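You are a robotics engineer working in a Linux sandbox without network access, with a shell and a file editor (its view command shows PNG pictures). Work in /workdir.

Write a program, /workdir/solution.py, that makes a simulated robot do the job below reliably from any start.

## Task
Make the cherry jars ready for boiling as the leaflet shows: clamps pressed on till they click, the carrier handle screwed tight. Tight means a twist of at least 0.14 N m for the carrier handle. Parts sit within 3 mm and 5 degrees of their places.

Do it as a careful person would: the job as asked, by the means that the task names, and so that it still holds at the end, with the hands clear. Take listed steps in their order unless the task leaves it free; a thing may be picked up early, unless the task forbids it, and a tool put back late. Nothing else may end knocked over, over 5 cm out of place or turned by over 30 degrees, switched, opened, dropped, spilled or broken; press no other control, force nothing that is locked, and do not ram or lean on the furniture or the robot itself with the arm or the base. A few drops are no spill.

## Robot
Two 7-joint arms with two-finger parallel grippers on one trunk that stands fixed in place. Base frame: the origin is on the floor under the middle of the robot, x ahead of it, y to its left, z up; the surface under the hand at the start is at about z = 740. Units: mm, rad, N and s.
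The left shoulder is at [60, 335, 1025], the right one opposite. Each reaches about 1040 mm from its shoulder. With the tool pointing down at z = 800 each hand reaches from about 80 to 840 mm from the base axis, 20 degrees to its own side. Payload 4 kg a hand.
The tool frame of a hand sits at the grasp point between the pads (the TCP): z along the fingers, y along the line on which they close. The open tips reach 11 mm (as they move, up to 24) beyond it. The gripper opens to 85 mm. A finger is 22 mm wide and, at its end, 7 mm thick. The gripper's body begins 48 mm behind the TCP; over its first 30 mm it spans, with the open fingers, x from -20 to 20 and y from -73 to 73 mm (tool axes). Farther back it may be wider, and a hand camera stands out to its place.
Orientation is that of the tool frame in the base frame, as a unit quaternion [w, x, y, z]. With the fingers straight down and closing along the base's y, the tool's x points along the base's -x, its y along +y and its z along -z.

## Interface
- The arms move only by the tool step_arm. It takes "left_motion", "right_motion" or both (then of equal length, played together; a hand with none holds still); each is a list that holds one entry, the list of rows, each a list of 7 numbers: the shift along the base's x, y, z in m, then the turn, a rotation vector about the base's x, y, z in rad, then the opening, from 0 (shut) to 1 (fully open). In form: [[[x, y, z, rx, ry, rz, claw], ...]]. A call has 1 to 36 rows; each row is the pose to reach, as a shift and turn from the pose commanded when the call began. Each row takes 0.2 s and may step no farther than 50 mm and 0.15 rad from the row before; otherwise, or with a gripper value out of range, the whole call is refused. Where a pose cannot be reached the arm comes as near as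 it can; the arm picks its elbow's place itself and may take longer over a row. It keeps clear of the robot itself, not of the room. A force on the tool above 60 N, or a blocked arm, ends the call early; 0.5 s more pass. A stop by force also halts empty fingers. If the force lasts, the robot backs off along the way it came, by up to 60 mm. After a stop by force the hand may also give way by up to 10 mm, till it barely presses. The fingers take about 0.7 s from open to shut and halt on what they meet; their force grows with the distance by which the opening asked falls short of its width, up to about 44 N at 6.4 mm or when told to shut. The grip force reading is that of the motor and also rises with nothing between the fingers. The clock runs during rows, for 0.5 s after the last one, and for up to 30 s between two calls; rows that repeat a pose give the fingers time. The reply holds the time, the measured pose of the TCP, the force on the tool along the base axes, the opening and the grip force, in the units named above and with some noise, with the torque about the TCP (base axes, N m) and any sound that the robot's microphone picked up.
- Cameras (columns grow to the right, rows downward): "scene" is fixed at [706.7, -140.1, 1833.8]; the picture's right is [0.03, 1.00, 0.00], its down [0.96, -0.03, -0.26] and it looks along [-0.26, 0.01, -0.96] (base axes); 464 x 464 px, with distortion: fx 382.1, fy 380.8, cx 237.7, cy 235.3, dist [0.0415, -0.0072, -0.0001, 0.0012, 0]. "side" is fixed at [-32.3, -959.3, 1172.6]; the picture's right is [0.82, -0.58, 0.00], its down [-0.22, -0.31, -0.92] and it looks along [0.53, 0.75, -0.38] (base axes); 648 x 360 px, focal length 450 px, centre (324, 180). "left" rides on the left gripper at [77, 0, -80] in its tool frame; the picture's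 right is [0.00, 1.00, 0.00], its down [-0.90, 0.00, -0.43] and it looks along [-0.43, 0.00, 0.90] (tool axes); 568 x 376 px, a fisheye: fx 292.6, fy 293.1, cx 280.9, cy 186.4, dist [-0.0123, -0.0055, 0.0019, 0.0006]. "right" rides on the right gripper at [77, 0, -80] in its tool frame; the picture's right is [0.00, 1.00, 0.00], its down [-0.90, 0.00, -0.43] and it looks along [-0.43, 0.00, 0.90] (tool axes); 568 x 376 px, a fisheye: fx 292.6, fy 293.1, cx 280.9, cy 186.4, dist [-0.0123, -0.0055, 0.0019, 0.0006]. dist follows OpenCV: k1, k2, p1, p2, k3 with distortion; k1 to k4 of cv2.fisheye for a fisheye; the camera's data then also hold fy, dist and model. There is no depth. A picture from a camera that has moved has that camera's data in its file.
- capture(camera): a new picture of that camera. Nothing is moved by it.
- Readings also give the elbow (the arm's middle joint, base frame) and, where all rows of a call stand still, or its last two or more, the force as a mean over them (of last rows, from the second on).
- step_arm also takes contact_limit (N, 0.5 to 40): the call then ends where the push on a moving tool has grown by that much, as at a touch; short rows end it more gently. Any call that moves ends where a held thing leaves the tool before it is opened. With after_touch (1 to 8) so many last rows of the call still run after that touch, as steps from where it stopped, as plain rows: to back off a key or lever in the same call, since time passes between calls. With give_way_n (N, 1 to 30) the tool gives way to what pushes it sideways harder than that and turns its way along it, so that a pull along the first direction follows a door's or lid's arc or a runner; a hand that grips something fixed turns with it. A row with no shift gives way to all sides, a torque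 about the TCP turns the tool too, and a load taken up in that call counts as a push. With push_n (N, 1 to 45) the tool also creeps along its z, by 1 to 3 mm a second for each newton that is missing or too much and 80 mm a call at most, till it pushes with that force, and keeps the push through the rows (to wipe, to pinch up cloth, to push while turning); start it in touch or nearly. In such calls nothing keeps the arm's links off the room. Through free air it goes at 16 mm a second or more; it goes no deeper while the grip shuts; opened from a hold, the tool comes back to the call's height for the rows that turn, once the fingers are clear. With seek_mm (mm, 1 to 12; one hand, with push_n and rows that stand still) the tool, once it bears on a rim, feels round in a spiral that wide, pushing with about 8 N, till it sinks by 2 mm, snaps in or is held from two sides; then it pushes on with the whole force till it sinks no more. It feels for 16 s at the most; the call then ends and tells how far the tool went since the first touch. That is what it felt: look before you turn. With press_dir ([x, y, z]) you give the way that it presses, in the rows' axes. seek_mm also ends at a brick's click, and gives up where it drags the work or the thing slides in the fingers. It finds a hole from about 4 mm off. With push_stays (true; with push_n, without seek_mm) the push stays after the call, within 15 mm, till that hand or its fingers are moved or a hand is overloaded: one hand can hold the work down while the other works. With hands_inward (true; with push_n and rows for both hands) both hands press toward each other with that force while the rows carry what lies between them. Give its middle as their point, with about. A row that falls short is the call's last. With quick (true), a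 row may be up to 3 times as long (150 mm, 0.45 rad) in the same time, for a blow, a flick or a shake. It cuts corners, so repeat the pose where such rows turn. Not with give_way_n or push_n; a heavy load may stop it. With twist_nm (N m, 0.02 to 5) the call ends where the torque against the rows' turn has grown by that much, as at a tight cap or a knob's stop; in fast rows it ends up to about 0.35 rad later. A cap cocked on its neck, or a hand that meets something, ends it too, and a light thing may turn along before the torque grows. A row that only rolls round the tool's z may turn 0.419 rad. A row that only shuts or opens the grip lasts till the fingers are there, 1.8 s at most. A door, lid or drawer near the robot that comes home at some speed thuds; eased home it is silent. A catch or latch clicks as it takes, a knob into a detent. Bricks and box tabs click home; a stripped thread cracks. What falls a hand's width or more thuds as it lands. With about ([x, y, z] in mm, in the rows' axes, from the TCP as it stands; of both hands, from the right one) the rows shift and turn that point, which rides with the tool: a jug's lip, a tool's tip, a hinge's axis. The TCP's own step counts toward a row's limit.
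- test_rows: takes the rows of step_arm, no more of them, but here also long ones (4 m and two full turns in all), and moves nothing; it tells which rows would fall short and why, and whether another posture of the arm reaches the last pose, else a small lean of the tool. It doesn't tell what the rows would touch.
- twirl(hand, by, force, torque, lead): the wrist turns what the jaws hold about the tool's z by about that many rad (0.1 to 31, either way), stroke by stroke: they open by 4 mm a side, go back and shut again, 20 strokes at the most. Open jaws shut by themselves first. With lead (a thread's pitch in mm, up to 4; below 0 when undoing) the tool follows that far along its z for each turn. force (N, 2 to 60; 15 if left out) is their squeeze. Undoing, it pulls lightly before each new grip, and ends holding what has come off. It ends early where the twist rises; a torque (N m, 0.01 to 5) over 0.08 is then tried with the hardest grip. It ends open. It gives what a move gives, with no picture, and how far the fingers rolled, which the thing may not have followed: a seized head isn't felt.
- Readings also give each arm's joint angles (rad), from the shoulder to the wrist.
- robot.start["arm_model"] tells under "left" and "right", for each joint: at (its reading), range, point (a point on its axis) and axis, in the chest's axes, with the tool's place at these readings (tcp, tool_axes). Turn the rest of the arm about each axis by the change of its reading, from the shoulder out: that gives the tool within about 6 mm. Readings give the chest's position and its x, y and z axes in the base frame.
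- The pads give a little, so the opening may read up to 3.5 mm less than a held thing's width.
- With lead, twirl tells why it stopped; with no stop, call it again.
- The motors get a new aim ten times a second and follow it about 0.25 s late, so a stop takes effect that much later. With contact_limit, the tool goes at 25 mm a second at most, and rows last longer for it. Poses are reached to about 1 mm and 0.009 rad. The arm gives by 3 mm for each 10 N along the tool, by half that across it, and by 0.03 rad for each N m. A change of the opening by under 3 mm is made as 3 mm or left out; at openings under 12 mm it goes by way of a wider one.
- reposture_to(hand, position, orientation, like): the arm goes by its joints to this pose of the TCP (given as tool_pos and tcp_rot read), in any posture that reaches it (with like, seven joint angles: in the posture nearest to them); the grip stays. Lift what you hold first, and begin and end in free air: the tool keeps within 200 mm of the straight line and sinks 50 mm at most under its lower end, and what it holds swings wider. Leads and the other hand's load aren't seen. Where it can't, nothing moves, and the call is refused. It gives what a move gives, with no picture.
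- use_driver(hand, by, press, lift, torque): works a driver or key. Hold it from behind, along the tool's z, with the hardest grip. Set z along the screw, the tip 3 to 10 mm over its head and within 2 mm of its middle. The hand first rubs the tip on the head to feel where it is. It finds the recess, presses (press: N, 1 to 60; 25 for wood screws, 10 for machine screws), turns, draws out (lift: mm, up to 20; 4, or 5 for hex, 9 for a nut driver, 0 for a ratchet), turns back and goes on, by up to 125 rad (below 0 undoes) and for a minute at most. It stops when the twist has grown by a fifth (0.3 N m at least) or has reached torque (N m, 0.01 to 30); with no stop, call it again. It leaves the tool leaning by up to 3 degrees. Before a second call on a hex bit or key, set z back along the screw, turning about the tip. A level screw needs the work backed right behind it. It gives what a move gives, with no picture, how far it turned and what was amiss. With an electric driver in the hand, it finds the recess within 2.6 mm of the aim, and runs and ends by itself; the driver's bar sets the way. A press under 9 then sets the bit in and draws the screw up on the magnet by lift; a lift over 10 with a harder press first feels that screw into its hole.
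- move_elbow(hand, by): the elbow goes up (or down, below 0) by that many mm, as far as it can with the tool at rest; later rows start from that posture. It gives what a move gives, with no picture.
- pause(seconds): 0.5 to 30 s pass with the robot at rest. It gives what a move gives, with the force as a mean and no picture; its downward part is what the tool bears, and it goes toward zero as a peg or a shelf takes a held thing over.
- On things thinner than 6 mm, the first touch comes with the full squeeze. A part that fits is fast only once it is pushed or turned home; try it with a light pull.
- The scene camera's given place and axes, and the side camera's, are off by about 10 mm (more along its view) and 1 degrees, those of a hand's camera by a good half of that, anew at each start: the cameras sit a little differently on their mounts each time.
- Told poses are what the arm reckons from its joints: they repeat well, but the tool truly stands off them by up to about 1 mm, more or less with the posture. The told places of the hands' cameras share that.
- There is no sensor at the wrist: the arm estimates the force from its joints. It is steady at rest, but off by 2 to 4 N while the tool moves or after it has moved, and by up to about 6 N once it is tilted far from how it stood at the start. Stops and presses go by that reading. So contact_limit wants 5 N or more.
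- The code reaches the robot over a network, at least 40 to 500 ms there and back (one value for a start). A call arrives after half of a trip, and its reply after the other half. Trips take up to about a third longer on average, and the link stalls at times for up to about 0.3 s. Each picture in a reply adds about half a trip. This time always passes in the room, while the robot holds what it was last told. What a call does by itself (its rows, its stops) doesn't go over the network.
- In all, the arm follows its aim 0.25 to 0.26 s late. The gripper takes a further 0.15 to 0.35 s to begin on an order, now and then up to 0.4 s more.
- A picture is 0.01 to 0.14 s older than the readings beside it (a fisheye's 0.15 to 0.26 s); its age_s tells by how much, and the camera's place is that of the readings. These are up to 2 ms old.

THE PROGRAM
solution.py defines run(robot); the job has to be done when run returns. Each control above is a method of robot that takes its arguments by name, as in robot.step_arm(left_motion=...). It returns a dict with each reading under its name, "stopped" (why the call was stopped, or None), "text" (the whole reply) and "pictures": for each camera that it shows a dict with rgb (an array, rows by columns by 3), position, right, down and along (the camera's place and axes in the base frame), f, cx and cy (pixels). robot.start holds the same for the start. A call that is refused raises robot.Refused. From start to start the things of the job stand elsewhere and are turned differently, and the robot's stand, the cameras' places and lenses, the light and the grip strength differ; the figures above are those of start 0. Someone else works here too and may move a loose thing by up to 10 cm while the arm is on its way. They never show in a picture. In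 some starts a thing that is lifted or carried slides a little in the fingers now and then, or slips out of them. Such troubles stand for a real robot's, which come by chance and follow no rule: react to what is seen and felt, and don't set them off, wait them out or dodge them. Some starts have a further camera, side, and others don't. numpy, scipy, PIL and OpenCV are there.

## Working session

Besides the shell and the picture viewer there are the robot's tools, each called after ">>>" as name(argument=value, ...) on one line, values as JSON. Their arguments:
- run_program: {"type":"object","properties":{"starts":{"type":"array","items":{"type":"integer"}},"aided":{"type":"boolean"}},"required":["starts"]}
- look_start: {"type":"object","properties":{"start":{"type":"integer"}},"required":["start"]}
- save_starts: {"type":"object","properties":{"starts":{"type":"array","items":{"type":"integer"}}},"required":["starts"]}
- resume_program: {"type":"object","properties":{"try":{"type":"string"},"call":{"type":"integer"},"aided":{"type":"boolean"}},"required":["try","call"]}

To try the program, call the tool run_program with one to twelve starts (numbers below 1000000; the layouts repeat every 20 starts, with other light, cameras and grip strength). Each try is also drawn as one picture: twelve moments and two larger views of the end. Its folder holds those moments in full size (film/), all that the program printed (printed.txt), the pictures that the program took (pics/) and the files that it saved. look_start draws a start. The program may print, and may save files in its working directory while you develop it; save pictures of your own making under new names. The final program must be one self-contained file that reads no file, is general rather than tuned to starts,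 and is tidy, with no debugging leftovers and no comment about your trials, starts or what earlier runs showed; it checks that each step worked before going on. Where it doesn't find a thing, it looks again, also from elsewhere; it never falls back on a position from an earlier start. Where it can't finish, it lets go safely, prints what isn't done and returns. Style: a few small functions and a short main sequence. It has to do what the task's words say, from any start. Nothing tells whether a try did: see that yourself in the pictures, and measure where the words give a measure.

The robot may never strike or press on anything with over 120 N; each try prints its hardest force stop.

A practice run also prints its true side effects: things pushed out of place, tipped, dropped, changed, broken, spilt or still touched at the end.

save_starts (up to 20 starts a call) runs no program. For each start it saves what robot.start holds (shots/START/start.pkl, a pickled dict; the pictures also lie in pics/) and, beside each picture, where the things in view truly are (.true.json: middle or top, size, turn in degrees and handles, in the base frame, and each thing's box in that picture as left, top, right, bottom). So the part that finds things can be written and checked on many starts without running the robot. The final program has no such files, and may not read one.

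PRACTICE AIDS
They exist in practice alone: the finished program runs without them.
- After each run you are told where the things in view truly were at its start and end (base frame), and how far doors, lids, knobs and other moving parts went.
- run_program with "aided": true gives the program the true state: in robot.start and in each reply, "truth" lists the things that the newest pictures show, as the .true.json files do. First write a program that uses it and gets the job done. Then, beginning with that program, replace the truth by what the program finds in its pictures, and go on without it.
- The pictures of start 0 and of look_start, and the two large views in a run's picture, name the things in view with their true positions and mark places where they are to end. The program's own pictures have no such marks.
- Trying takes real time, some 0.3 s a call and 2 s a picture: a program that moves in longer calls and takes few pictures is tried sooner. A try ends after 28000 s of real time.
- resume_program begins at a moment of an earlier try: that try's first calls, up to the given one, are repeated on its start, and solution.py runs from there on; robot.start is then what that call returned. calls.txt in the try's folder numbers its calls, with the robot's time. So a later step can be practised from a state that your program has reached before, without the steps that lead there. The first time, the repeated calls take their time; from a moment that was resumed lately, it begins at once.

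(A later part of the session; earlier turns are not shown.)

View /workdir/v/a.png

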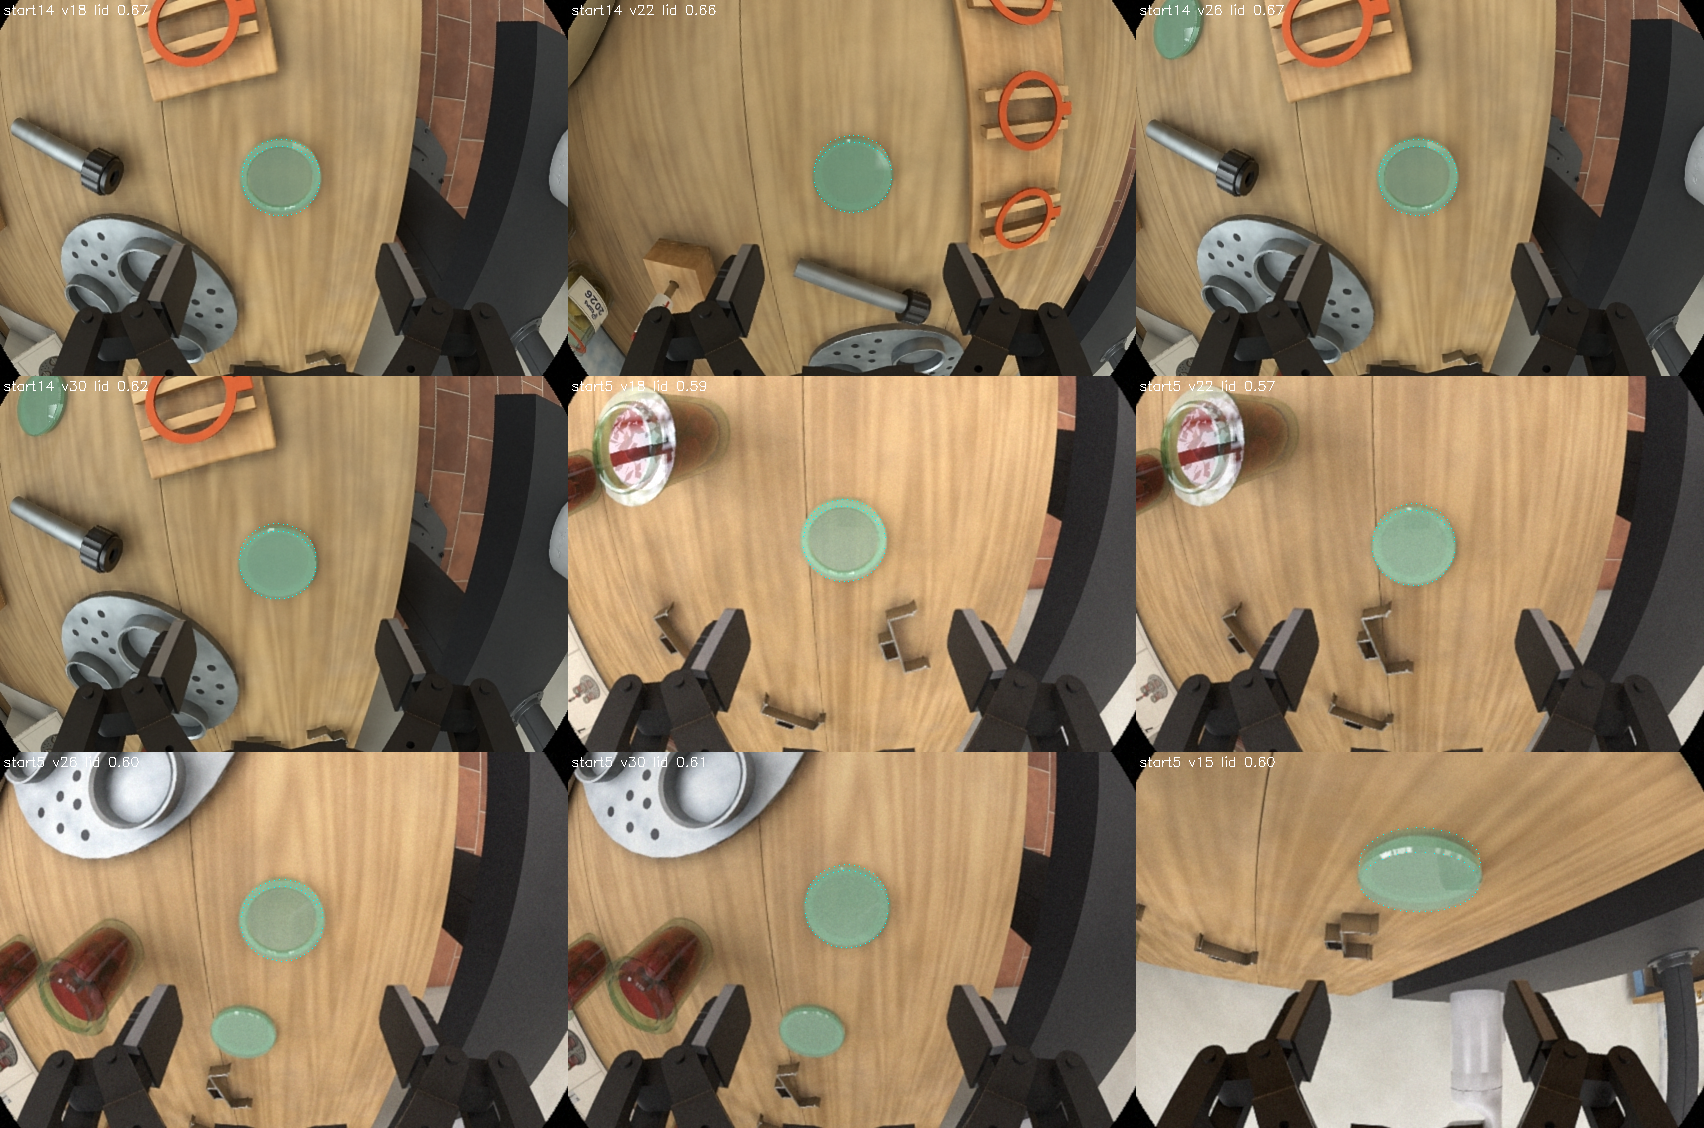

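```bash
cd /workdir && ls && cat build.sh && wc -l src/*.py && cat src/e_bench.py
```

```text
__pycache__
base.py
build.sh
cal0.py
calall.py
colstat.py
data.py
datarun.py
debug.py
dev.py
dr.py
dv.py
ed.py
fix006.npy
lg.sh
lib0.py
main.py
mkres.py
mont.py
mounts.pkl
mounts2.pkl
o1
o2
pics
runs
shots
show.py
solution.py
src
src_017
src_018b
src_020
src_021
src_023
src_025
src_030
src_031
src_032
st.py
start0
t1.py
t10.py
t11.py
t12.py
t13.py
t14.py
t15.py
t16.py
t17.py
t18.py
t19.py
t2.py
t20.py
t21.py
t22.py
t23.py
t24.py
t25.py
t26.py
t27.py
t28.py
t29.py
t3.py
t30.py
t31.py
t32.py
t33.py
t34.py
t35.py
t36.py
t37.py
t38.py
t39.py
t4.py
t40.py
t41.py
t42.py
t43.py
t44.py
t45.py
t46.py
t47.py
t48.py
t5.py
t6.py
t7.py
t8.py
t9.py
v
x_drop.py
x_flip.py
x_ring.py
zoom.py
#!/bin/bash
cd /workdir; cat src/[a-f]_*.py > solution.py; [ "$1" = final ] || cat debug.py >> solution.py; python -m py_compile solution.py && wc -l solution.py
   83 src/a_geo.py
  211 src/b_arm.py
  131 src/c_view.py
  324 src/d_kinds.py
  107 src/e_bench.py
  380 src/f_job.py
 1236 total


# ---------------------------------------------------------------- planning

SPARE = 17.0            # how much wider than a part the fingers open
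HOVER = 50.0            # how far over a grasp the hand stops to look
REGRASP = 6.0           # the cost of setting a part down on the way
SLANTED = grasps(58, [(7.8, 0, 9.3, 45)], rolls=[0])[0]         # the grasp for turning a lid over
TIPPING = shift(-29) @ turn("y", 110) @ shift(-29, 0, -11)      # that lid on edge, about to tip into this frame


@dataclass
class Seat:
    """A place for a part: its pose on a base part, and how deep it goes in."""
    base: Part
    offset: np.ndarray
    depth: float

    @property
    def pose(self):
        return self.base.pose @ self.offset


def effort(arm, tools, width, obstacles, most_lean=49.5):
    """How awkward or cramped it is for the hand to stand at these poses; infinite where it cannot."""
    cost = np.maximum(arm.strain(tools), arm.strain(shift(z=HOVER) @ tools)) + 2 * np.hypot(*tools[:, :2, 2].T)
    cost += np.where(tools[:, 2, 2] > -np.cos(np.radians(most_lean)), np.inf, 4 * abs(tools[:, 2, 1]))
    for pose in arm.failed:
        cost += 7 * ((abs(tools - pose)[:, :3, :3].max((1, 2)) < 0.3) & (gap(tools, pose) < 20))
    open_to = np.isfinite(cost)
    centres, radii = hand_balls(width + SPARE)
    centres = apply(tools[open_to], centres)
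    room = (clearance(centres, obstacles) - radii).min(1)
    room[(centres[..., 2] - radii).min(1) < TABLE - 1] = 0
    rearmost = (centres[..., 0] + radii - 0.5 * (centres[..., 2] - TABLE)).max(1)
    toward_leaflet = np.maximum(rearmost - np.maximum(tools[open_to, 0, 3] + 30, 670), 0)
    cost[open_to] += np.where(room < 2, np.inf, np.maximum(14 - room, 0) / 3) + toward_leaflet / 8
    return cost


def pinches(tools, rails):
    """Whether the fingers, shutting at these poses, would catch a rail between their tips."""
    between = [(x, y, tip_reach(0) - back) for x in (-11, 0, 11) for y in (-6, 0, 6) for back in (0, 10)]
    x, y, _ = np.moveaxis(apply(inv(rails.pose) @ tools, between), -1, 0)
    return ((abs(x) < 39) & (abs(abs(y) - 12.6) < 4.5)).any(1)


def holds(arm, kind, poses, obstacles):
    """By pose and grasp: the least effort of holding the part there, and the part's turn that gives it."""
    rails = [part for part in obstacles if part.kind is RAILS]
    if len(poses) == 1:
        below = kind.core(poses[0]) - np.outer(np.arange(0, 100, 5), [0, 0, 1])
        obstacles = [part for part in obstacles if clearance(below, [part]).min() > 0]
    turned = (kind.alike(poses) if upright(poses[0]) or len(poses) == 1 else poses).reshape(len(poses), -1, 4, 4)
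    costs = [effort(arm, every(turned, grasp @ shift(z=-kind.slack)), width, obstacles)
             + 20 * sum(pinches(every(turned, grasp), pair) for pair in rails)
             for grasp, width in kind.grasps + kind.makeshifts]
    costs = np.stack(costs, -1).reshape(len(poses), -1, len(costs))
    return costs.min(1), turned[np.arange(len(poses))[:, None], costs.argmin(1)]


def finishing(arm, kind, pose, obstacles):
    """Like holds, for a part's final place, where makeshifts will not do."""
    costs, turned = holds(arm, kind, pose[None], obstacles)
    costs[:, len(kind.grasps):] = np.inf
    return costs, turned


def stopovers(kind, others):
    """Sets of poses in which the part could be set down on the free middle of the counter."""
    front = min(part.pose[0, 3] for part in others)
    places = shift(np.arange(front + 45, front + 310, 33)[:, None], np.arange(-450, 200, 35), TABLE).reshape(-1, 4, 4)
    places = places[clearance(places[:, :3, 3] + [0, 0, 8], others) > (80 if kind is HANDLE else 55)]
    turned = every(places, turn("z", np.arange(0, 360, 30)))
    lying = [turned @ shift(*-kind.middle(rest)[:2]) @ rest for rest in kind.rests if not upright(rest)]
    return lying if kind is THERMOMETER else lying + [turned if kind.turns < ROUND else places]


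def next_carry(arms, part, goal, stops, others):
    """The first carry on the easiest way to the goal: arm, grasp, the part's turn for it, and where it goes."""
    kind, grips = part.kind, part.kind.grasps + part.kind.makeshifts
    rows = [[holds(arm, kind, poses, others) for arm in arms] for poses in [part.pose[None]] + stops if len(poses)]
    last = finishing(arms[0], kind, goal, others)
    rows.append([last] + (len(arms) - 1) * [(last[0] + np.inf, last[1])])
    costs, poses = (np.vstack([np.hstack([cell[i] for cell in row]) for row in rows]) for i in (0, 1))
    costs += (gap(poses, part.pose) + gap(poses, goal)) / 800
    left = np.append(np.full(len(costs) - 1, np.inf), 0)
    for _ in range(3):
        onward = (costs + left[:, None])[1:].min(0)
        left[:-1] = (costs + onward).min(1)[:-1] + REGRASP
    hold = (costs[0] + onward).argmin()
    if np.isinf(left[0]):
        raise Setback(f"there is no way to take the {kind.name} to its place")
    stop = 1 + (costs[:, hold] + left)[1:].argmin()
    return arms[hold // len(grips)], grips[hold % len(grips)], poses[0, hold], poses[stop, hold]


def easiest_tipping(arms, lid, others):
    """The arm, the lid's turn and the free place with which it is easiest to turn the lid over."""
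    (grasp, width), starts, ends = SLANTED, LID.alike(lid.pose), LID.alike(stopovers(LID, others)[0])
    taking = np.array([effort(arm, starts @ grasp, width, others) for arm in arms])
    tipping = np.array([effort(arm, ends @ TIPPING @ grasp, width, others, 70) for arm in arms])
    costs = taking.min(1) + tipping.min(1)
    if np.isinf(costs).all():
        raise Setback("there is no way to turn the lid over")
    best = costs.argmin()
    return arms[best], starts[taking[best].argmin()], ends[tipping[best].argmin()]
```

```bash
cd /workdir && cat src/f_job.py
```

```text
# ----------------------------------------------------------------- the job

LOOKOUTS = {"left": [(440, 190), (590, 160), (500, -60)],
            "right": [(400, -560), (650, -550), (440, -330), (670, -280), (480, -40)]}
FEELERS = [(0, 0, 0), *spots(1.1, 0, 5), *spots(2.3, 0, 7)]


@dataclass
class Load:
    """A part in a hand: how it is held, and where it came from."""
    part: Part
    grasp: np.ndarray
    width: float
    origin: np.ndarray

    def hang(self, tool):
        """How far below the TCP the part reaches at most, with the tool at this pose."""
        pose = tool @ inv(self.grasp)
        return tool[2, 3] - self.part.kind.ends(pose)[:, 2].min() + (10 if upright(pose) else 30)


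class Bench:
    """The two arms and what is known of the parts."""

    def __init__(self, robot):
        self.robot, self.parts, self.area = robot, [], REACH
        self.right, self.left = self.arms = Arm(robot, "right"), Arm(robot, "left")

    def the(self, kind):
        return next(part for part in self.parts if part.kind is kind)

    def nearest(self, kind, pose):
        """The nearest part of this kind that is not yet fitted."""
        return min((p for p in self.parts if p.kind is kind and not p.fitted), key=lambda p: gap(p.pose, pose))

    def without(self, part):
        """All parts but this one and what is fitted to it."""
        return [p for p in self.parts if p is not part and not (p.fitted and part and part.kind is CARRIER)]

    def headroom(self, arm, goal):
        """The height that clears all parts on the hand's way to the goal."""
        way = np.linspace(arm.pose[:2, 3], goal[:2, 3], 20)
        tops = [part.kind.ends(part.pose)[:, 2].max() for part in self.without(arm.load and arm.load.part)
                if norm(way - part.pose[:2, 3], axis=1).min() < 180]
        return max(tops + [TABLE + 40]) + 25

    def go(self, arm, goal, opening=None, hang=30.0):
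        """Park the other arm and travel to the goal, so high that what hangs below the hand clears all parts."""
        for other in self.arms:
            if other is not arm and gap(other.pose, other.rest) > 20:
                other.park(self.headroom(other, other.rest) + 50)
        arm.travel(goal, self.headroom(arm, goal) + hang, opening)

    def view_of(self, arms, part, offset, yaw):
        """Bring one of these hands to where its camera looks down on the part, and take a picture."""
        yaws, leans = (a.ravel() for a in np.meshgrid(np.arange(0, 360, 10), np.arange(-30, 41, 10)))
        tools = shift(*part.pose[:3, 3]) @ pointing(yaws, leans) @ shift(*offset)
        costs = np.array([effort(arm, tools, 70, self.parts) + abs(wrap(yaws - yaw)) / 30 for arm in arms])
        if np.isinf(costs).all():
            raise Lost(f"the {part.kind.name} is out of sight")
        arm = arms[costs.min(1).argmin()]
        self.go(arm, tools[costs.min(0).argmin()], FULL_OPENING, 60)
        return View(arm)

    def survey(self, wanted, known, rests):
        """Look the counter over with both hands until the wanted parts are found, in so many of their rests."""
        finds = []
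        for aside, height, least in ((0, 1030, 0.45), (45, 1000, 0.3), (-45, 1000, 0.15)):
            for arm in (self.left, self.right):
                for x, y in LOOKOUTS[arm.side]:
                    lookout = shift(x - abs(aside), y + aside, height) @ pointing(90 * arm.sign, -10)
                    self.go(arm, lookout, FULL_OPENING, 150)
                    if not arm.aligned:
                        self.align_camera(arm)
                    view = View(arm)
                    finds += [find for kind in set(wanted) for rest in kind.rests[:rests]
                              for find in search([view], kind, rest, view.eye, 330)]
            parts = pick_out(finds, wanted, known, self.area, least)
            if len(parts) == len(wanted):
                return parts
        raise Setback("not all parts can be found")

    def take_stock(self):
        self.parts = self.survey(NEEDED, [], 1)
        self.parts += [Part(RAILS, part.pose) for part in self.parts if part.kind is RING]
        self.parts.append(Part(THERMOMETER, self.the(BLOCK).pose @ shift(-40, 0, 5)))
        places = np.array([part.pose[:2, 3] for part in self.parts])
        self.area = np.array([places.min(0) - [50, 110], np.minimum(places.max(0) + 130, REACH[1])])

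    def align_camera(self, arm):
        """Find how the camera sits on its mount from where it sees the fingers."""
        view = View(arm, fingers=True)
        seen, match = fit([(view, FINGERS)], view.tool, [6, 6, 6, 0, 0, 0], view.tool, doubt=0)
        if match > 0.45:
            arm.mount, arm.aligned = inv(view.told) @ view.tool @ inv(seen) @ view.told, True

    def sight_holes(self, carrier, offset, yaw):
        """A view of the carrier, the holes that are clear in it, and their pixels."""
        view = self.view_of([self.right], carrier, offset, yaw)
        self.look(view, carrier, 5)
        fits = [fit([(view, HOLE)], hole, [1, 1, 0, 0, 0, 0], hole) for hole in carrier.pose @ HOLES]
        holes, matches = map(np.array, zip(*fits))
        return view, HOLES[matches > 0.55, :3, 3], np.array(view.pixels(shift(), holes[matches > 0.55, :3, 3]))

    def calibrate(self):
        """Refine the right camera's mount and the carrier's pose from its holes, seen from all round."""
        arm, carrier = self.right, self.the(CARRIER)
        sights = [self.sight_holes(carrier, offset, yaw) for offset, yaw in
                  (((-10, 100, -150), -60), ((60, 0, -210), -130), ((-10, -100, -150), -220), ((0, 0, -130), -300))]
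        mount, pose, lens = arm.mount, carrier.pose, inv(sights[0][0].tool) @ sights[0][0].told

        def misses(change):
            arm.mount = inv(lens) @ nudge(change[:6]) @ lens @ mount
            carrier.pose = pose @ shift(*change[6:8]) @ turn("z", change[8])
            pixels = [(view.pixels(carrier.pose, holes) - seen).ravel() for view, holes, seen in sights]
            return np.concatenate(pixels + [5 * change[:3]])

        best = least_squares(misses, np.zeros(9), loss="soft_l1", f_scale=0.5).x
        if sum(len(holes) for _, holes, _ in sights) < 20 or np.percentile(abs(misses(best)), 85) > 0.7:
            arm.mount, carrier.pose = mount, pose
            raise Setback("the views of the carrier do not agree")

    def look(self, view, part, leeway=3.0):
        """Bring the part's pose up to date from a view; what is fitted to the carrier goes with it."""
        kind, core = part.kind, part.kind.core(part.pose)
        pose, score = sighting([view], kind, part.pose, leeway)
        if kind is not CARRIER or score < 0.2:
            finds = search([view], kind, shift(*-core[:2], -TABLE) @ part.pose, core, 120)
            for found in pick_out(finds, [kind], self.without(part), self.area):
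                alike = kind.alike(found.pose) if upright(found.pose) else found.pose[None]
                elsewhere, better = sighting([view], kind, alike[(alike[:, :3, 0] @ pose[:3, 0]).argmax()], leeway)
                if better > max(1.15 * score, 0.35):
                    pose, score = elsewhere, better
        if score > kind.least:
            for other in self.parts:
                if kind is CARRIER and other.fitted:
                    other.pose = pose @ inv(part.pose) @ other.pose
            part.pose = pose
        elif kind is not CARRIER:
            raise Lost(f"the {kind.name} is not where it was")

    def inspect(self, part, lead, yaw):
        """Find the part from two places over the lead."""
        first = self.view_of(self.arms, lead, (0, -50, -190), yaw)
        if part.kind is CARRIER:
            return self.look(first, part)
        second = self.view_of([first.arm], lead, (0, 50, -190), yaw)
        part.pose = triangulate([first, second], part.kind, lead.pose[:2, 3], self.without(part), self.area)

    def find_again(self, part, attempt):
        """Look for a part where it was last; failing that, and at every third attempt, all over the counter."""
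        if attempt % 3:
            with suppress(Lost):
                return self.inspect(part, part, 90 + 70 * attempt)
        self.inspect(part, self.survey([part.kind], self.without(part), 3)[0], 90 + 70 * attempt)

    def draw_out(self, ring, grasp):
        """Hook a ring with shut fingers and slide it along its rails till its tab is past their ends."""
        arm = self.right
        self.nearest(RAILS, ring.pose).pose = ring.pose
        hook = shift(z=-4) @ pointing(0, np.degrees(np.arcsin(grasp[0, 2])) / 2) @ shift(z=-tip_reach(0))
        arm.move(ring.pose @ shift(z=20) @ hook, opening=0)
        if not arm.move(ring.pose @ hook, step=5, contact_limit=6):
            arm.move(ring.pose @ shift(26) @ hook, ring.pose @ shift(23) @ hook, step=4)
            ring.pose = ring.pose @ shift(14)
        ring.drawn = True
        arm.lift(30)

    def grip(self, arm, part, grasp, width):
        """Lower the fingers round the part, as far as what it lies on lets them, and shut them."""
        tool = part.pose @ grasp
        arm.failed.append(tool)
        touched = arm.move(tool @ shift(z=-15), tool, step=5, contact_limit=7)
        short = max((inv(arm.pose) @ tool)[2, 3], 0) if touched else 0
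        if short > part.kind.slack + 3:
            raise Setback(f"the fingers met something on their way to the {part.kind.name}")
        arm.move(opening=0)
        if abs(arm.width - width) > 4:
            raise Setback(f"the fingers did not close on the {part.kind.name}")
        arm.failed.pop()
        arm.load = Load(part, grasp @ shift(z=-short), width, part.pose)

    def take(self, arm, part, grasp, width):
        """Grip the part; False if it turns out to lie elsewhere, which calls for a new plan."""
        planned = part.pose
        self.go(arm, shift(z=HOVER) @ part.pose @ grasp, width + SPARE)
        self.look(View(arm), part)
        if gap(part.pose, planned) > 10 or part.pose[:3, 2] @ planned[:3, 2] < 0.97:
            return False
        if part.kind is RING and not part.drawn:
            self.draw_out(part, grasp)
            return False
        planned = part.pose
        arm.move(shift(z=32) @ part.pose @ grasp)
        self.look(View(arm), part, 1.5)
        if gap(part.pose, planned) > 3:
            return False
        self.grip(arm, part, grasp, width)
        return True

    def carry(self, arm, seat):
        """Carry the load to over the seat; returns the tool's pose in the part's frame as seen there, and its match."""
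        part, grasp = arm.load.part, arm.load.grasp
        goal = seat.pose @ grasp
        hang = max(arm.load.hang(tool) for tool in (arm.aim, goal))
        rise = max(self.headroom(arm, goal) + hang - goal[2, 3], seat.depth + 20)
        self.go(arm, shift(z=rise) @ goal, hang=hang)
        view = View(arm)
        guess, sway = view.tool @ inv(grasp), part.kind.sway if upright(arm.load.origin) else 2
        sights = [part.kind.seen_from(view, guess)]
        held, match = fit(sights, guess, [2, 0.7, 3, 0.7, sway, 0.7], view.tool, doubt=0.015)
        return inv(held) @ view.tool, match

    def set_down(self, arm, seat):
        """Carry the load to the seat and lower it in, feeling round if it catches on a rim."""
        part, (grasp, match) = arm.load.part, self.carry(arm, seat)
        if seat.base.kind:
            if match < 0.1:
                raise Setback(f"the {part.kind.name} is not in the hand as it should be")
            arm.move(shift(z=seat.depth + 20) @ seat.pose @ grasp)
            self.look(View(arm), self.the(CARRIER), 1.5)
        for feeler in FEELERS:
            tool = shift(*feeler) @ seat.pose @ grasp
            arm.move(shift(z=seat.depth + 4) @ tool)
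            arm.move(shift(z=-seat.depth / 4) @ tool, step=2.5, contact_limit=5)
            if arm.pose[2, 3] - tool[2, 3] < seat.depth / 2:
                part.pose = seat.pose
                return
            arm.move(shift(z=seat.depth + 4) @ tool)
        part.refusals += 1
        raise Setback(f"the {part.kind.name} does not go into its place")

    def release(self, arm):
        width, arm.load = arm.width, None
        arm.move(opening=min(width + SPARE, FULL_OPENING))
        arm.lift(HOVER)

    def let_go(self):
        """Put back what a hand still holds, note where a part left a hand, and get the hands clear."""
        for arm in self.arms:
            load = arm.load
            if load and abs(arm.width - load.width) < 4 and "left the tool" not in arm.stopped:
                with suppress(Setback):
                    self.set_down(arm, Seat(Part(None, load.origin), shift(), 30))
            if load:
                load.part.pose = shift(*(arm.pose @ inv(load.grasp) - load.part.pose)[:2, 3]) @ load.part.pose
            if gap(arm.pose, arm.rest) > 20:
                self.release(arm)

    def turn_over(self, lid):
        """Take a lid that lies on its back, stand it on edge and let it tip onto its rim."""
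        arm, lid.pose, place = easiest_tipping(self.arms, lid, self.without(lid))
        if self.take(arm, lid, *SLANTED):
            self.set_down(arm, Seat(Part(None, place), TIPPING, 20))
            self.release(arm)
            lid.pose, lid.refusals = place, 1

    def bring(self, part, seat):
        """Take the part to its seat, setting it down on the way as needed; ends with it still held."""
        for _ in range(12):
            if part.kind is LID and part.refusals > 1:
                self.turn_over(part)
                continue
            others = self.without(part)
            arm, grasp, part.pose, pose = next_carry(self.arms, part, seat.pose, stopovers(part.kind, others), others)
            if not self.take(arm, part, *grasp):
                continue
            if part.kind is HANDLE and gap(part.pose, seat.pose) < 4:
                return
            if gap(pose, seat.pose) < 1:
                return self.set_down(arm, replace(seat, offset=inv(seat.base.pose) @ pose))
            self.set_down(arm, Seat(Part(None, pose), shift(), 20 + part.kind.slack))
            self.release(arm)
        raise Setback(f"the {part.kind.name} did not get to its place")

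    def press_home(self, arm):
        """Push the held clamp down until it clicks."""
        clamp = arm.load.part
        arm.sounds.clear()
        arm.lift(-40, step=2.5, contact_limit=36)
        arm.move(arm.pose)
        self.release(arm)
        clamp.clicked = "snap" in "".join(arm.sounds[-1:])
        if not clamp.clicked:
            raise Setback("the clamp did not click")

    def screw_tight(self, arm):
        """Turn the held handle on its stud till it is tight."""
        arm.load = None
        for _ in range(5):
            arm.call(self.robot.twirl, hand=arm.side, by=12, force=25, torque=0.2, lead=1.25)
            if "torque asked" in arm.stopped:
                return self.release(arm)
        raise Setback("the handle did not come tight")

    def check(self, part, seat):
        """See that the part, now let go, sits in its seat."""
        view, kind = View(self.right), part.kind
        self.look(view, self.the(CARRIER), 1.5)
        spread = [2, 2, 2, 3, 3, 2] if kind is RING else [2, 2, 0, 0, 0, 2 * (kind is CLAMP)]
        part.pose, match = fit([kind.seen_from(view, seat.pose)], seat.pose, spread, seat.pose)
        if match < kind.least or not part.sits_at(seat.pose):
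            raise Setback(f"the {kind.name} does not sit in its place")

    def install(self, part, seat):
        """Bring the part to its seat unless it is there, fasten it and check it."""
        fasten = {CLAMP: self.press_home, HANDLE: self.screw_tight}.get(part.kind)
        if part.clicked or part.sits_at(seat.pose) and not fasten:
            self.view_of([self.right], part, (0, 0, -110), 180)
        else:
            self.bring(part, seat)
            (fasten or self.release)(self.right)
        self.check(part, seat)
        part.fitted = True

    def persist(self, part, step, *details):
        """Do a step on a part; after a setback let go, find the part again and begin the step anew."""
        for attempt in range(10):
            try:
                if attempt:
                    self.let_go()
                    self.find_again(part, attempt)
                return step(*details)
            except Setback as setback:
                print(f"Setback: {setback}.")
        raise Setback(f"nothing helped with the {part.kind.name}")


def assembly(carrier, jars):
    """The leaflet's steps, as (kind, seat); jars are the jars in the three cups."""
    for angle in (90, 210, 330):
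        yield JAR, Seat(carrier, turn("z", angle) @ shift(64, 0, 10) @ turn("z", -angle), 25)
    for jar, tab in zip(jars, (90, -90, -90)):
        yield RING, Seat(jar, shift(z=76) @ turn("z", tab), 7)
    for jar in jars:
        yield LID, Seat(jar, shift(z=78), 6)
    for jar in jars:
        yield CLAMP, Seat(jar, shift(z=68), 22)
    yield HANDLE, Seat(carrier, shift(z=14), 17)
    yield THERMOMETER, Seat(carrier, shift(z=90), 52)


def handiest_turn(arm, carrier):
    """Of the carrier's three like turns, the one in which the hand reaches all seats most easily."""
    def cost(pose):
        base, jars, total = Part(CARRIER, pose), [], 0
        for kind, seat in assembly(base, jars):
            total += min(finishing(arm, kind, seat.pose, [])[0].min(), 100)
            if kind is JAR:
                jars.append(Part(JAR, seat.pose))
        return total

    return min(CARRIER.alike(carrier.pose), key=cost)


def do_job(bench):
    bench.take_stock()
    carrier, jars = bench.the(CARRIER), []
    bench.persist(carrier, bench.calibrate)
    carrier.pose = handiest_turn(bench.right, carrier)
    for kind, seat in assembly(carrier, jars):
        part = bench.nearest(kind, seat.pose)
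        bench.persist(part, bench.install, part, seat)
        if kind is JAR:
            jars.append(part)
    bench.right.lift(40)


def run(robot):
    bench = Bench(robot)
    try:
        do_job(bench)
        print("The jars are ready for boiling.")
    except Setback as setback:
        with suppress(Setback):
            bench.let_go()
        left = [part.kind.name for part in bench.parts if part.kind.grasps and not part.fitted]
        print(f"Given up: {setback}. Not in place: {', '.join(left) or 'everything'}.")
```

```bash
cd /workdir && cat src/a_geo.py src/b_arm.py src/c_view.py
```

```text
"""Get three cherry jars ready for the boiler, in the leaflet's order.

Jars into the carrier's cups, then rings, lids and clamps onto the jars, then
the handle onto the carrier's stud and the thermometer into the handle.
Poses are 4 x 4 matrices in the base frame; lengths are mm, angles degrees.
"""
from contextlib import suppress
from dataclasses import dataclass, field, replace

import cv2
import numpy as np
from numpy.linalg import inv, norm
from scipy.optimize import least_squares
from scipy.spatial.transform import Rotation

TABLE = 740.0


class Setback(Exception):
    """A step did not work out."""


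class Stuck(Setback):
    """An arm's joints are at their end."""


class Lost(Setback):
    """A part is not where it was."""


# ---------------------------------------------------------------- geometry

def shift(x=0.0, y=0.0, z=0.0):
    """The pose (or poses, for arrays) of a plain shift."""
    xyz = np.stack(np.broadcast_arrays(x, y, z), -1)
    out = np.tile(np.eye(4), xyz.shape[:-1] + (1, 1))
    out[..., :3, 3] = xyz
    return out


def turn(axis, degrees):
    """The pose (or poses, for an array) of a turn about 'x', 'y' or 'z'."""
    angle = np.radians(degrees)
    i, j = {"x": (1, 2), "y": (2, 0), "z": (0, 1)}[axis]
    out = np.tile(np.eye(4), angle.shape + (1, 1))
    out[..., i, i] = out[..., j, j] = np.cos(angle)
    out[..., j, i], out[..., i, j] = np.sin(angle), -np.sin(angle)
    return out


def nudge(six):
    """The pose (or poses) of a shift and a rotation vector, given as six numbers."""
    out = shift(*six.T[:3])
    out[..., :3, :3] = Rotation.from_rotvec(six[..., 3:], degrees=True).as_matrix()
    return out


def every(first, second):
    """All products of two sets of poses."""
    return (first.reshape(-1, 1, 4, 4) @ second.reshape(1, -1, 4, 4)).reshape(-1, 4, 4)


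def apply(pose, points):
    return np.asarray(points, float) @ pose[..., :3, :3].swapaxes(-1, -2) + pose[..., None, :3, 3]


def gap(a, b):
    """The level distance between two poses."""
    return norm(a[..., :2, 3] - b[..., :2, 3], axis=-1)


def heading(vector):
    return np.degrees(np.arctan2(vector[..., 1], vector[..., 0]))


def wrap(degrees):
    return (degrees + 180) % 360 - 180


def pointing(yaw, lean=0.0):
    """A tool pointing down, its camera behind it as seen along yaw, leaning to the camera's side."""
    return turn("z", yaw) @ turn("y", 180 - np.asarray(lean))


# -------------------------------------------------------------------- arms

UPPER_ARM, FOREARM, WRIST_TO_TCP = 420.8, 314.3, 310.0
MOST_BEND = 108.0
RESTS = {"left": (315, 330, 885), "right": (300, -540, 930)}
ROW_UNITS = np.repeat([0.001, np.pi / 180], 3)
FULL_OPENING = 85.0
CAMERA = shift(77, 0, -80)


def tip_reach(width):
    """How far the finger tips stand beyond the TCP at this opening."""
    return np.sqrt(57.0 ** 2 - (width / 2 - 6.3) ** 2) - 33.0


def finger_blocks(width):
    """The corners of the blocks that make up the fingers at this opening, in the tool's frame."""
    tip, half = tip_reach(width), width / 2
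    sizes = [(11.5, (half - 0.5, half + 8), (tip - 40, tip)), (11, (half, half + 16), (tip - 40, tip - 9)),
             (18, (0.8 * half, half + 26), (-70, tip - 40)), (38, (0, 40), (-70, -62))]
    return np.array([[(a, side * b, c) for a in (-x, x) for b in ys for c in zs]
                     for x, ys, zs in sizes for side in (1, -1)])


def hand_balls(width):
    """The hand at this opening as balls, in the tool's frame: their centres and their radii."""
    tip, half = tip_reach(width), width / 2
    finger = [(x, half + 4, tip - 4, 4) for x in (-7, 0, 7)] + [(x, half + 8, tip - 18, 8) for x in (-4, 4)]
    finger += [(0, half + 10, tip - 36, 13), (0, half + 10, tip - 60, 20)]
    finger += [(0, 42 + 0.27 * width, -38 - 0.3 * width, 10), (0, 55 + 0.08 * width, -64 - 0.27 * width, 11)]
    body = [(0, 0, -95, 42), (0, 0, -130, 42), (0, 0, -170, 44), (0, 0, -230, 52), (0, 0, -310, 62)]
    body += [(81, 0, -95, 22), (-40, 0, -100, 24)] + [(62, y, -155, 19) for y in (-33, -11, 11, 33)]
    balls = np.vstack([finger, np.array(finger) * [1, -1, 1, 1], body])
    return balls[:, :3], balls[:, 3]


def motion(start, end):
    """The shift and the rotation vector that lead from one pose to the other."""
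    spin = Rotation.from_matrix(end[:3, :3] @ start[:3, :3].T).as_rotvec(degrees=True)
    return np.concatenate([end[:3, 3] - start[:3, 3], spin])


def level_range(height):
    """How near to the shoulder and how far from it the wrist may be, at this height over it."""
    upright_arm = 58 + np.sqrt(np.maximum(FOREARM ** 2 - (UPPER_ARM - 4 - height) ** 2, 0))
    folded, stretched = (np.sqrt(np.maximum(span ** 2 - height ** 2, 0)) for span in (260, 729))
    return np.maximum(upright_arm, folded), stretched


class Arm:
    def __init__(self, robot, side):
        self.robot, self.side = robot, side
        self.sign = 1 if side == "left" else -1
        self.shoulder = np.array([60.0, 335.0 * self.sign, 1025.0])
        self.rest = shift(*RESTS[side]) @ pointing(90 * self.sign)
        self.mount, self.aligned, self.load = np.eye(4), False, None
        self.opening, self.sounds = FULL_OPENING, []
        self.failed = []        # tool poses at which a grasp came to nothing
        self.note(robot.start)

    def note(self, reply):
        """Take over the readings of a reply."""
        w, x, y, z = reply[self.side + "_tcp_rot"]
        self.pose = shift(*reply[self.side + "_tool_pos"])
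        self.pose[:3, :3] = Rotation.from_quat([x, y, z, w]).as_matrix()
        self.width = reply[self.side + "_width"]
        self.joints = np.degrees(reply[self.side + "_joint angles"])
        self.elbow = np.array(reply[self.side + "_elbow"])
        self.sounds += [line for line in reply["text"].splitlines() if "heard" in line]
        self.aim, self.stopped = self.pose, reply.get("stopped") or ""
        self.fell_short = "out of reach" in reply["text"]

    def call(self, control, **arguments):
        try:
            self.note(control(**arguments))
        except self.robot.Refused as refusal:
            raise Setback(f"a call was refused ({refusal})") from refusal

    def wrist(self, poses):
        """The wrist's place, from the shoulder."""
        return poses[..., :3, 3] - WRIST_TO_TCP * poses[..., :3, 2] - self.shoulder

    def posture(self, poses):
        """Span from shoulder to wrist, and the wrist's swing, bend and roll, with the elbow up."""
        wrist = self.wrist(poses)
        span = norm(wrist, axis=-1)
        fold = (span ** 2 + FOREARM ** 2 - UPPER_ARM ** 2) / (2 * span * FOREARM)
        slope = np.arcsin(wrist[..., 2] / span) - np.arccos(np.clip(fold, -1, 1))
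        forearm = turn("z", heading(wrist)) @ turn("y", 90 - np.degrees(slope))
        tool = forearm[..., :3, :3].swapaxes(-1, -2) @ poses[..., :3, :3]
        bend = np.degrees(np.arccos(np.clip(tool[..., 2, 2], -1, 1)))
        roll = np.degrees(np.arctan2(-tool[..., 2, 1], -tool[..., 2, 0])) % 360
        return span, heading(tool[..., 2]), bend, roll

    def strain(self, poses):
        """How awkward these poses are for the arm; infinite where it should not go."""
        span, swing, bend, roll = self.posture(poses)
        wrist = self.wrist(poses)
        level, (nearest, farthest) = norm(wrist[..., :2], axis=-1), level_range(wrist[..., 2])
        x, y, _ = np.moveaxis(wrist + self.shoulder, -1, 0)
        parked = shift(*RESTS["right" if self.side == "left" else "left"])
        own_side = (gap(shift(x, y), parked) > 240) & (gap(poses, parked) > 150) & (x > 210) & (y < 380)
        fine = (own_side & (level > nearest + 4) & (level < farthest - 4) & (abs(swing) < 115)
                & (bend > 11) & (bend < MOST_BEND - 1) & (abs(roll - 180) < 155))
        cost = np.maximum(span - 670, 0) / 50 + np.maximum(abs(roll - 180) - 125, 0) / 30
        return np.where(fine, cost + np.maximum(32 - bend, 0) / 8, np.inf)

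    def eased(self, place, yaw, pitch, bank):
        """The tool's pose, leaning less and moved level as far as the arm's joints call for."""
        share = np.linspace(1, 0, 21)
        tools = shift(*place) @ turn("z", yaw) @ turn("y", share * pitch) @ turn("x", share * bank) @ pointing(0)
        tool = tools[np.argmax(self.posture(tools)[2] < MOST_BEND)]
        wrist = self.wrist(tool)
        level = norm(wrist[:2])
        return shift(*wrist[:2] * (np.clip(level, *level_range(wrist[2])) / level - 1)) @ tool

    def path(self, goals, step):
        """Poses a step apart through the goals; the wrist rolls the way that its joint allows."""
        start, roll = self.aim, 180 - self.sign * self.joints[6]
        for goal in goals:
            first, last = (Rotation.from_matrix((p @ pointing(0))[:3, :3]).as_euler("ZYX", degrees=True)
                           for p in (start, goal))
            angles = wrap(last - first)
            if abs(angles).max() > 5 or gap(start, goal) > 40:
                end_roll = self.posture(goal)[3]
                needed = end_roll - roll + wrap(heading(self.wrist(goal)) - heading(self.wrist(start)))
                angles[0], roll = needed + wrap(angles[0] - needed), end_roll
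            way = goal[:3, 3] - start[:3, 3]
            count = int(np.ceil(max(norm(way) / step, norm(angles) / 7.5, 1e-3)))
            for part in np.arange(1, count + 1) / count:
                yield self.eased(start[:3, 3] + part * way, *(first + part * angles))
            start = goal

    def rows(self, goals, step):
        """The path, filled in where it goes too far for one row."""
        out = [self.aim]
        for pose in self.path(goals, step):
            last, way, pivot = out[-1], motion(out[-1], pose), shift(*out[-1][:3, 3])
            count = int(max(norm(way[:3]) / 48, norm(way[3:]) / 8.3)) + 1
            out += [pivot @ nudge(way * (i + 1) / count) @ inv(pivot) @ last for i in range(count)]
        return out[1:]

    def play(self, poses, **options):
        """Send the poses as rows; returns whether the arm met something, if the options let it."""
        rows = [[*motion(self.aim, pose) * ROW_UNITS, self.opening / FULL_OPENING] for pose in poses]
        self.call(self.robot.step_arm, **{self.side + "_motion": [np.array(rows).tolist()]}, **options)
        miss = self.pose[:3, 3] - poses[-1][:3, 3]
        if "left the tool" in self.stopped or self.stopped and not options:
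            raise Setback(f"the {self.side} hand was {self.stopped}")
        if self.fell_short and norm(miss) > 3:
            raise Stuck(f"the {self.side} arm did not get there")
        if not self.stopped:
            self.aim = shift(*0.3 * miss * (norm(miss) < 2.5)) @ poses[-1]
        return bool(self.stopped)

    def move(self, *goals, opening=None, step=42.0, **options):
        """Go through the goals and come to rest; returns whether the arm met something."""
        self.opening = self.opening if opening is None else opening
        poses = self.rows(goals, step) if goals else [self.aim]
        poses += poses[-1:]
        met = any(self.play(poses[i:i + 36], **options) for i in range(0, len(poses) - 1, 35))
        if norm(motion(self.aim, self.pose)[:3]) > 2.5:
            self.aim = self.pose
        return met

    def lift(self, by, **options):
        return self.move(shift(z=by) @ self.aim, **options)

    def raise_elbow(self):
        """Keep the elbow over the arm's line, away from the wall and from the trunk."""
        wrist = self.wrist(self.pose)
        aside = (self.elbow - self.shoulder) @ [-wrist[1], wrist[0], 0] / np.hypot(*wrist[:2])
        if abs(aside) > (30 if self.elbow[1] > 345 else 80):
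            self.call(self.robot.move_elbow, hand=self.side, by=150)

    def raised(self, goal, height):
        """The tool's pose and the goal, each raised to at least this height."""
        return [shift(z=max(height - pose[2, 3], 0)) @ pose for pose in (self.aim, goal)]

    def unwind(self, goal, height):
        """Go up over the height, across joint by joint into the usual posture, and down to the goal."""
        up, across = self.raised(goal, height + 50)
        with suppress(Stuck):
            self.move(up)
        *_, pose = self.path([across], 1000)
        _, _, bend, roll = self.posture(pose)
        like = [-self.sign * heading(self.wrist(pose)), 35, 0, 95, 0, bend, self.sign * (180 - roll)]
        quaternion = np.roll(Rotation.from_matrix(pose[:3, :3]).as_quat(), 1)
        self.call(self.robot.reposture_to, hand=self.side, position=pose[:3, 3].tolist(),
                  orientation=quaternion.tolist(), like=np.radians(like).tolist())
        self.move(goal)

    def travel(self, goal, height, opening=None):
        """Go up to the height, across and down to the goal, minding the posture on the way."""
        self.opening = self.opening if opening is None else opening
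        poses, stretch = self.rows(self.raised(goal, height), 42), 4 if self.side == "left" else 18
        with suppress(Stuck):
            for i in range(0, len(poses), stretch):
                self.raise_elbow()
                self.play(poses[i:i + stretch])
            if self.joints[1] > 0 and abs(self.joints[4]) < 150:
                return self.move(goal)
        self.unwind(goal, height)

    def park(self, height):
        """Go to rest; the left arm joint by joint if it can, which keeps its elbow off the wall."""
        if self.side == "left":
            with suppress(Setback):
                return self.unwind(self.rest, height)
        self.travel(self.rest, height)


# ---------------------------------------------------------------- pictures

def ramp(values, low, high):
    return np.clip((values - low) / (high - low), 0, 1)


def colours(rgb):
    """How well each pixel fits each named look, judged against the counter's wood."""
    logs = np.log(cv2.GaussianBlur(rgb, (0, 0), 0.8) + 8)
    red, green, blue = np.moveaxis(logs, -1, 0)
    woody = (red - blue > 0.25) & (abs(red - green - 0.22) < 0.17) & (green > blue + 0.1) & (green > 4.3)
    usual = np.median(logs[woody], axis=0) if woody.sum() > 2000 else np.float32([5.2, 5.0, 4.7])
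    red, green, blue = np.moveaxis(logs - usual, -1, 0)
    cool, pale = green - red, blue - green
    clipped = (rgb[..., 0] > 248) & (rgb[..., 2] < 225)
    cool[clipped] = np.minimum(cool[clipped], 0)
    wood = ramp(np.hypot(cool, pale), 0.18, 0.1) * ramp(green, -1.0, -0.7)
    grey = ramp(pale, 0.1, 0.2) * ramp(abs(cool - 0.2), 0.22, 0.12)
    lines = [cv2.morphologyEx(image, cv2.MORPH_TOPHAT, np.ones((7, 7))) for image in (0.5 * blue, cool + pale)]
    dark = ramp(green, -0.35, -0.65)
    reddish = np.maximum(ramp(cool, -0.13, -0.25), 0.7 * grey * ramp(cool, 0.24, 0.18))
    return {"wood": wood, "counter": wood, "other": 1 - wood, "grey": grey, "dark": dark, "red": reddish,
            "cherry": np.maximum(reddish, 0.7 * np.maximum(dark, 1 - wood)),
            "pit": ramp(cv2.morphologyEx(green, cv2.MORPH_BLACKHAT, np.ones((41, 41))), 0.3, 0.55),
            "green": np.maximum(ramp(cool, 0.22, 0.3), 0.8 * grey * ramp(green, -0.1, 0.1)),
            "glint": cv2.dilate(ramp(np.maximum(*lines), 0.05, 0.12), np.ones((3, 3)))}


def edge_field(rgb):
    """The edges' strength and doubled direction per pixel, each edge scaled to its own contrast."""
    smooth = cv2.GaussianBlur(np.sqrt(rgb / rgb.mean()), (0, 0), 0.9)
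    dx, dy = cv2.Scharr(smooth, -1, 1, 0) / 32, cv2.Scharr(smooth, -1, 0, 1) / 32
    peak = cv2.blur(cv2.dilate((dx * dx + dy * dy).sum(-1), np.ones((3, 3))), (3, 3))
    return np.dstack([(dx * dx - dy * dy).sum(-1), (2 * dx * dy).sum(-1)]) / (peak[..., None] + 0.012 ** 2)


def read(image, u, v):
    """The image's values at these tables of columns and rows."""
    return np.concatenate([cv2.remap(image, u[i:i + 30000], v[i:i + 30000], cv2.INTER_LINEAR)
                           for i in range(0, len(u), 30000)])


class View:
    """A picture from a hand's camera, with the fingers blanked out unless they are asked for."""

    def __init__(self, arm, fingers=False):
        self.lens = arm.robot.capture(camera=arm.side)["pictures"][arm.side]
        self.arm, self.tool = arm, arm.pose
        self.told = arm.pose @ CAMERA
        self.told[:3, :3] = np.column_stack([self.lens[axis] for axis in ("right", "down", "along")])
        rgb = self.lens["rgb"].astype(np.float32)
        clear = self.unhidden(rgb.shape[:2], [] if fingers else finger_blocks(arm.width))
        self.colours = {name: fit * clear for name, fit in colours(rgb).items()}
        sharp = edge_field(rgb) * clear[..., None]
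        self.edges = [sharp] + [cv2.GaussianBlur(sharp, (0, 0), blur) * (1 + blur / 2) for blur in (1.2, 3)]

    @property
    def eye(self):
        return (self.told @ self.arm.mount)[:3, 3]

    def pixels(self, poses, points):
        """Columns and rows of the points, for each pose."""
        precision = np.float32 if poses.ndim > 2 else float
        relative = (inv(self.told @ self.arm.mount) @ poses).astype(precision)
        points = np.column_stack([points, np.ones(len(points))]).astype(precision).T
        x, y, z = (relative[..., axis, :] @ points for axis in range(3))
        off = np.sqrt(x * x + y * y) + 1e-6
        angle = np.arctan2(off, z)
        scale = angle * np.polyval(np.float32([*self.lens["dist"][::-1], 1]), angle * angle) / off
        return x * scale * self.lens["f"] + self.lens["cx"], y * scale * self.lens["fy"] + self.lens["cy"]

    def unhidden(self, size, blocks):
        """1 inside the lens' circle, except on these blocks of the hand."""
        mask = np.zeros(size, np.float32)
        cv2.circle(mask, (round(self.lens["cx"]), round(self.lens["cy"])), round(1.02 * self.lens["f"]), 1, -1)
        for corners in blocks:
            outline = np.column_stack(self.pixels(self.tool, corners))
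            cv2.fillConvexPoly(mask, cv2.convexHull(outline.round().astype(np.int32)), 0)
        return mask

    def share(self, colour, poses, points):
        """For each pose, the share of the points that have this look."""
        return read(self.colours[colour], *self.pixels(poses.reshape(-1, 4, 4), points)).mean(-1)

    def match(self, outline, poses, softness=0):
        """For each pose, how well the outline's strokes lie along the edges, from 0 to 1."""
        (u, v), (u2, v2) = self.pixels(poses, outline.mean(1)), self.pixels(poses, outline[:, 1])
        du, dv, field = u2 - u, v2 - v, read(self.edges[softness], u, v)
        along = field[..., 0] * (dv * dv - du * du) - field[..., 1] * 2 * du * dv
        return (along / (du * du + dv * dv + 1e-9)).mean(-1)


def fit(sights, guess, spread, pivot, marks=(), doubt=0.01):
    """The pose near the guess that best suits these pairs of a view and an outline, and its match.

    The spread is the leeway in shifts along and turns about the pivot's axes.
    """
    spread, dice = np.array(spread, float), np.random.default_rng(0)
    mean, scatter, held = np.zeros(6), np.eye(6), inv(pivot) @ guess
    for softness in (2, 2, 1, 1, 1, 0, 0, 0, 0):
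        tries = dice.multivariate_normal(mean, scatter, 70 * np.count_nonzero(spread)) * (spread > 0)
        poses = pivot @ nudge(tries * spread) @ held
        merit = np.mean([view.match(outline, poses, softness) + sum(view.share(c, poses, at) for c, at in marks)
                         for view, outline in sights], axis=0)
        best = tries[np.argsort(doubt * (tries ** 2).sum(1) - merit)[:len(tries) // 14]]
        mean, scatter = best.mean(0), 0.15 * scatter + 1.2 * np.cov(best.T)
    pose = pivot @ nudge(mean * spread) @ held
    return pose, np.mean([view.match(outline, pose[None]) for view, outline in sights])


def strokes(*lines, length=3.0):
    """Polylines, cut into short strokes: the form in which outlines are matched."""
    out = []
    for line in lines:
        line = np.array(line, float)
        for a, b in zip(line, line[1:]):
            ends = np.linspace(a, b, max(round(norm(b - a) / length), 1) + 1)
            out += zip(ends, ends[1:])
    return np.array(out)


def arc(radius, z, start=0, end=360, count=None):
    """Points on a level circle about the z axis."""
    angle = np.radians(np.linspace(start, end, count or max(round(radius * (end - start) / 200), 8) + 1))
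    return np.column_stack([radius * np.cos(angle), radius * np.sin(angle), np.full(len(angle), z)])


def spots(radius, z, count):
    return arc(radius, z, count=count + 1)[1:]
```

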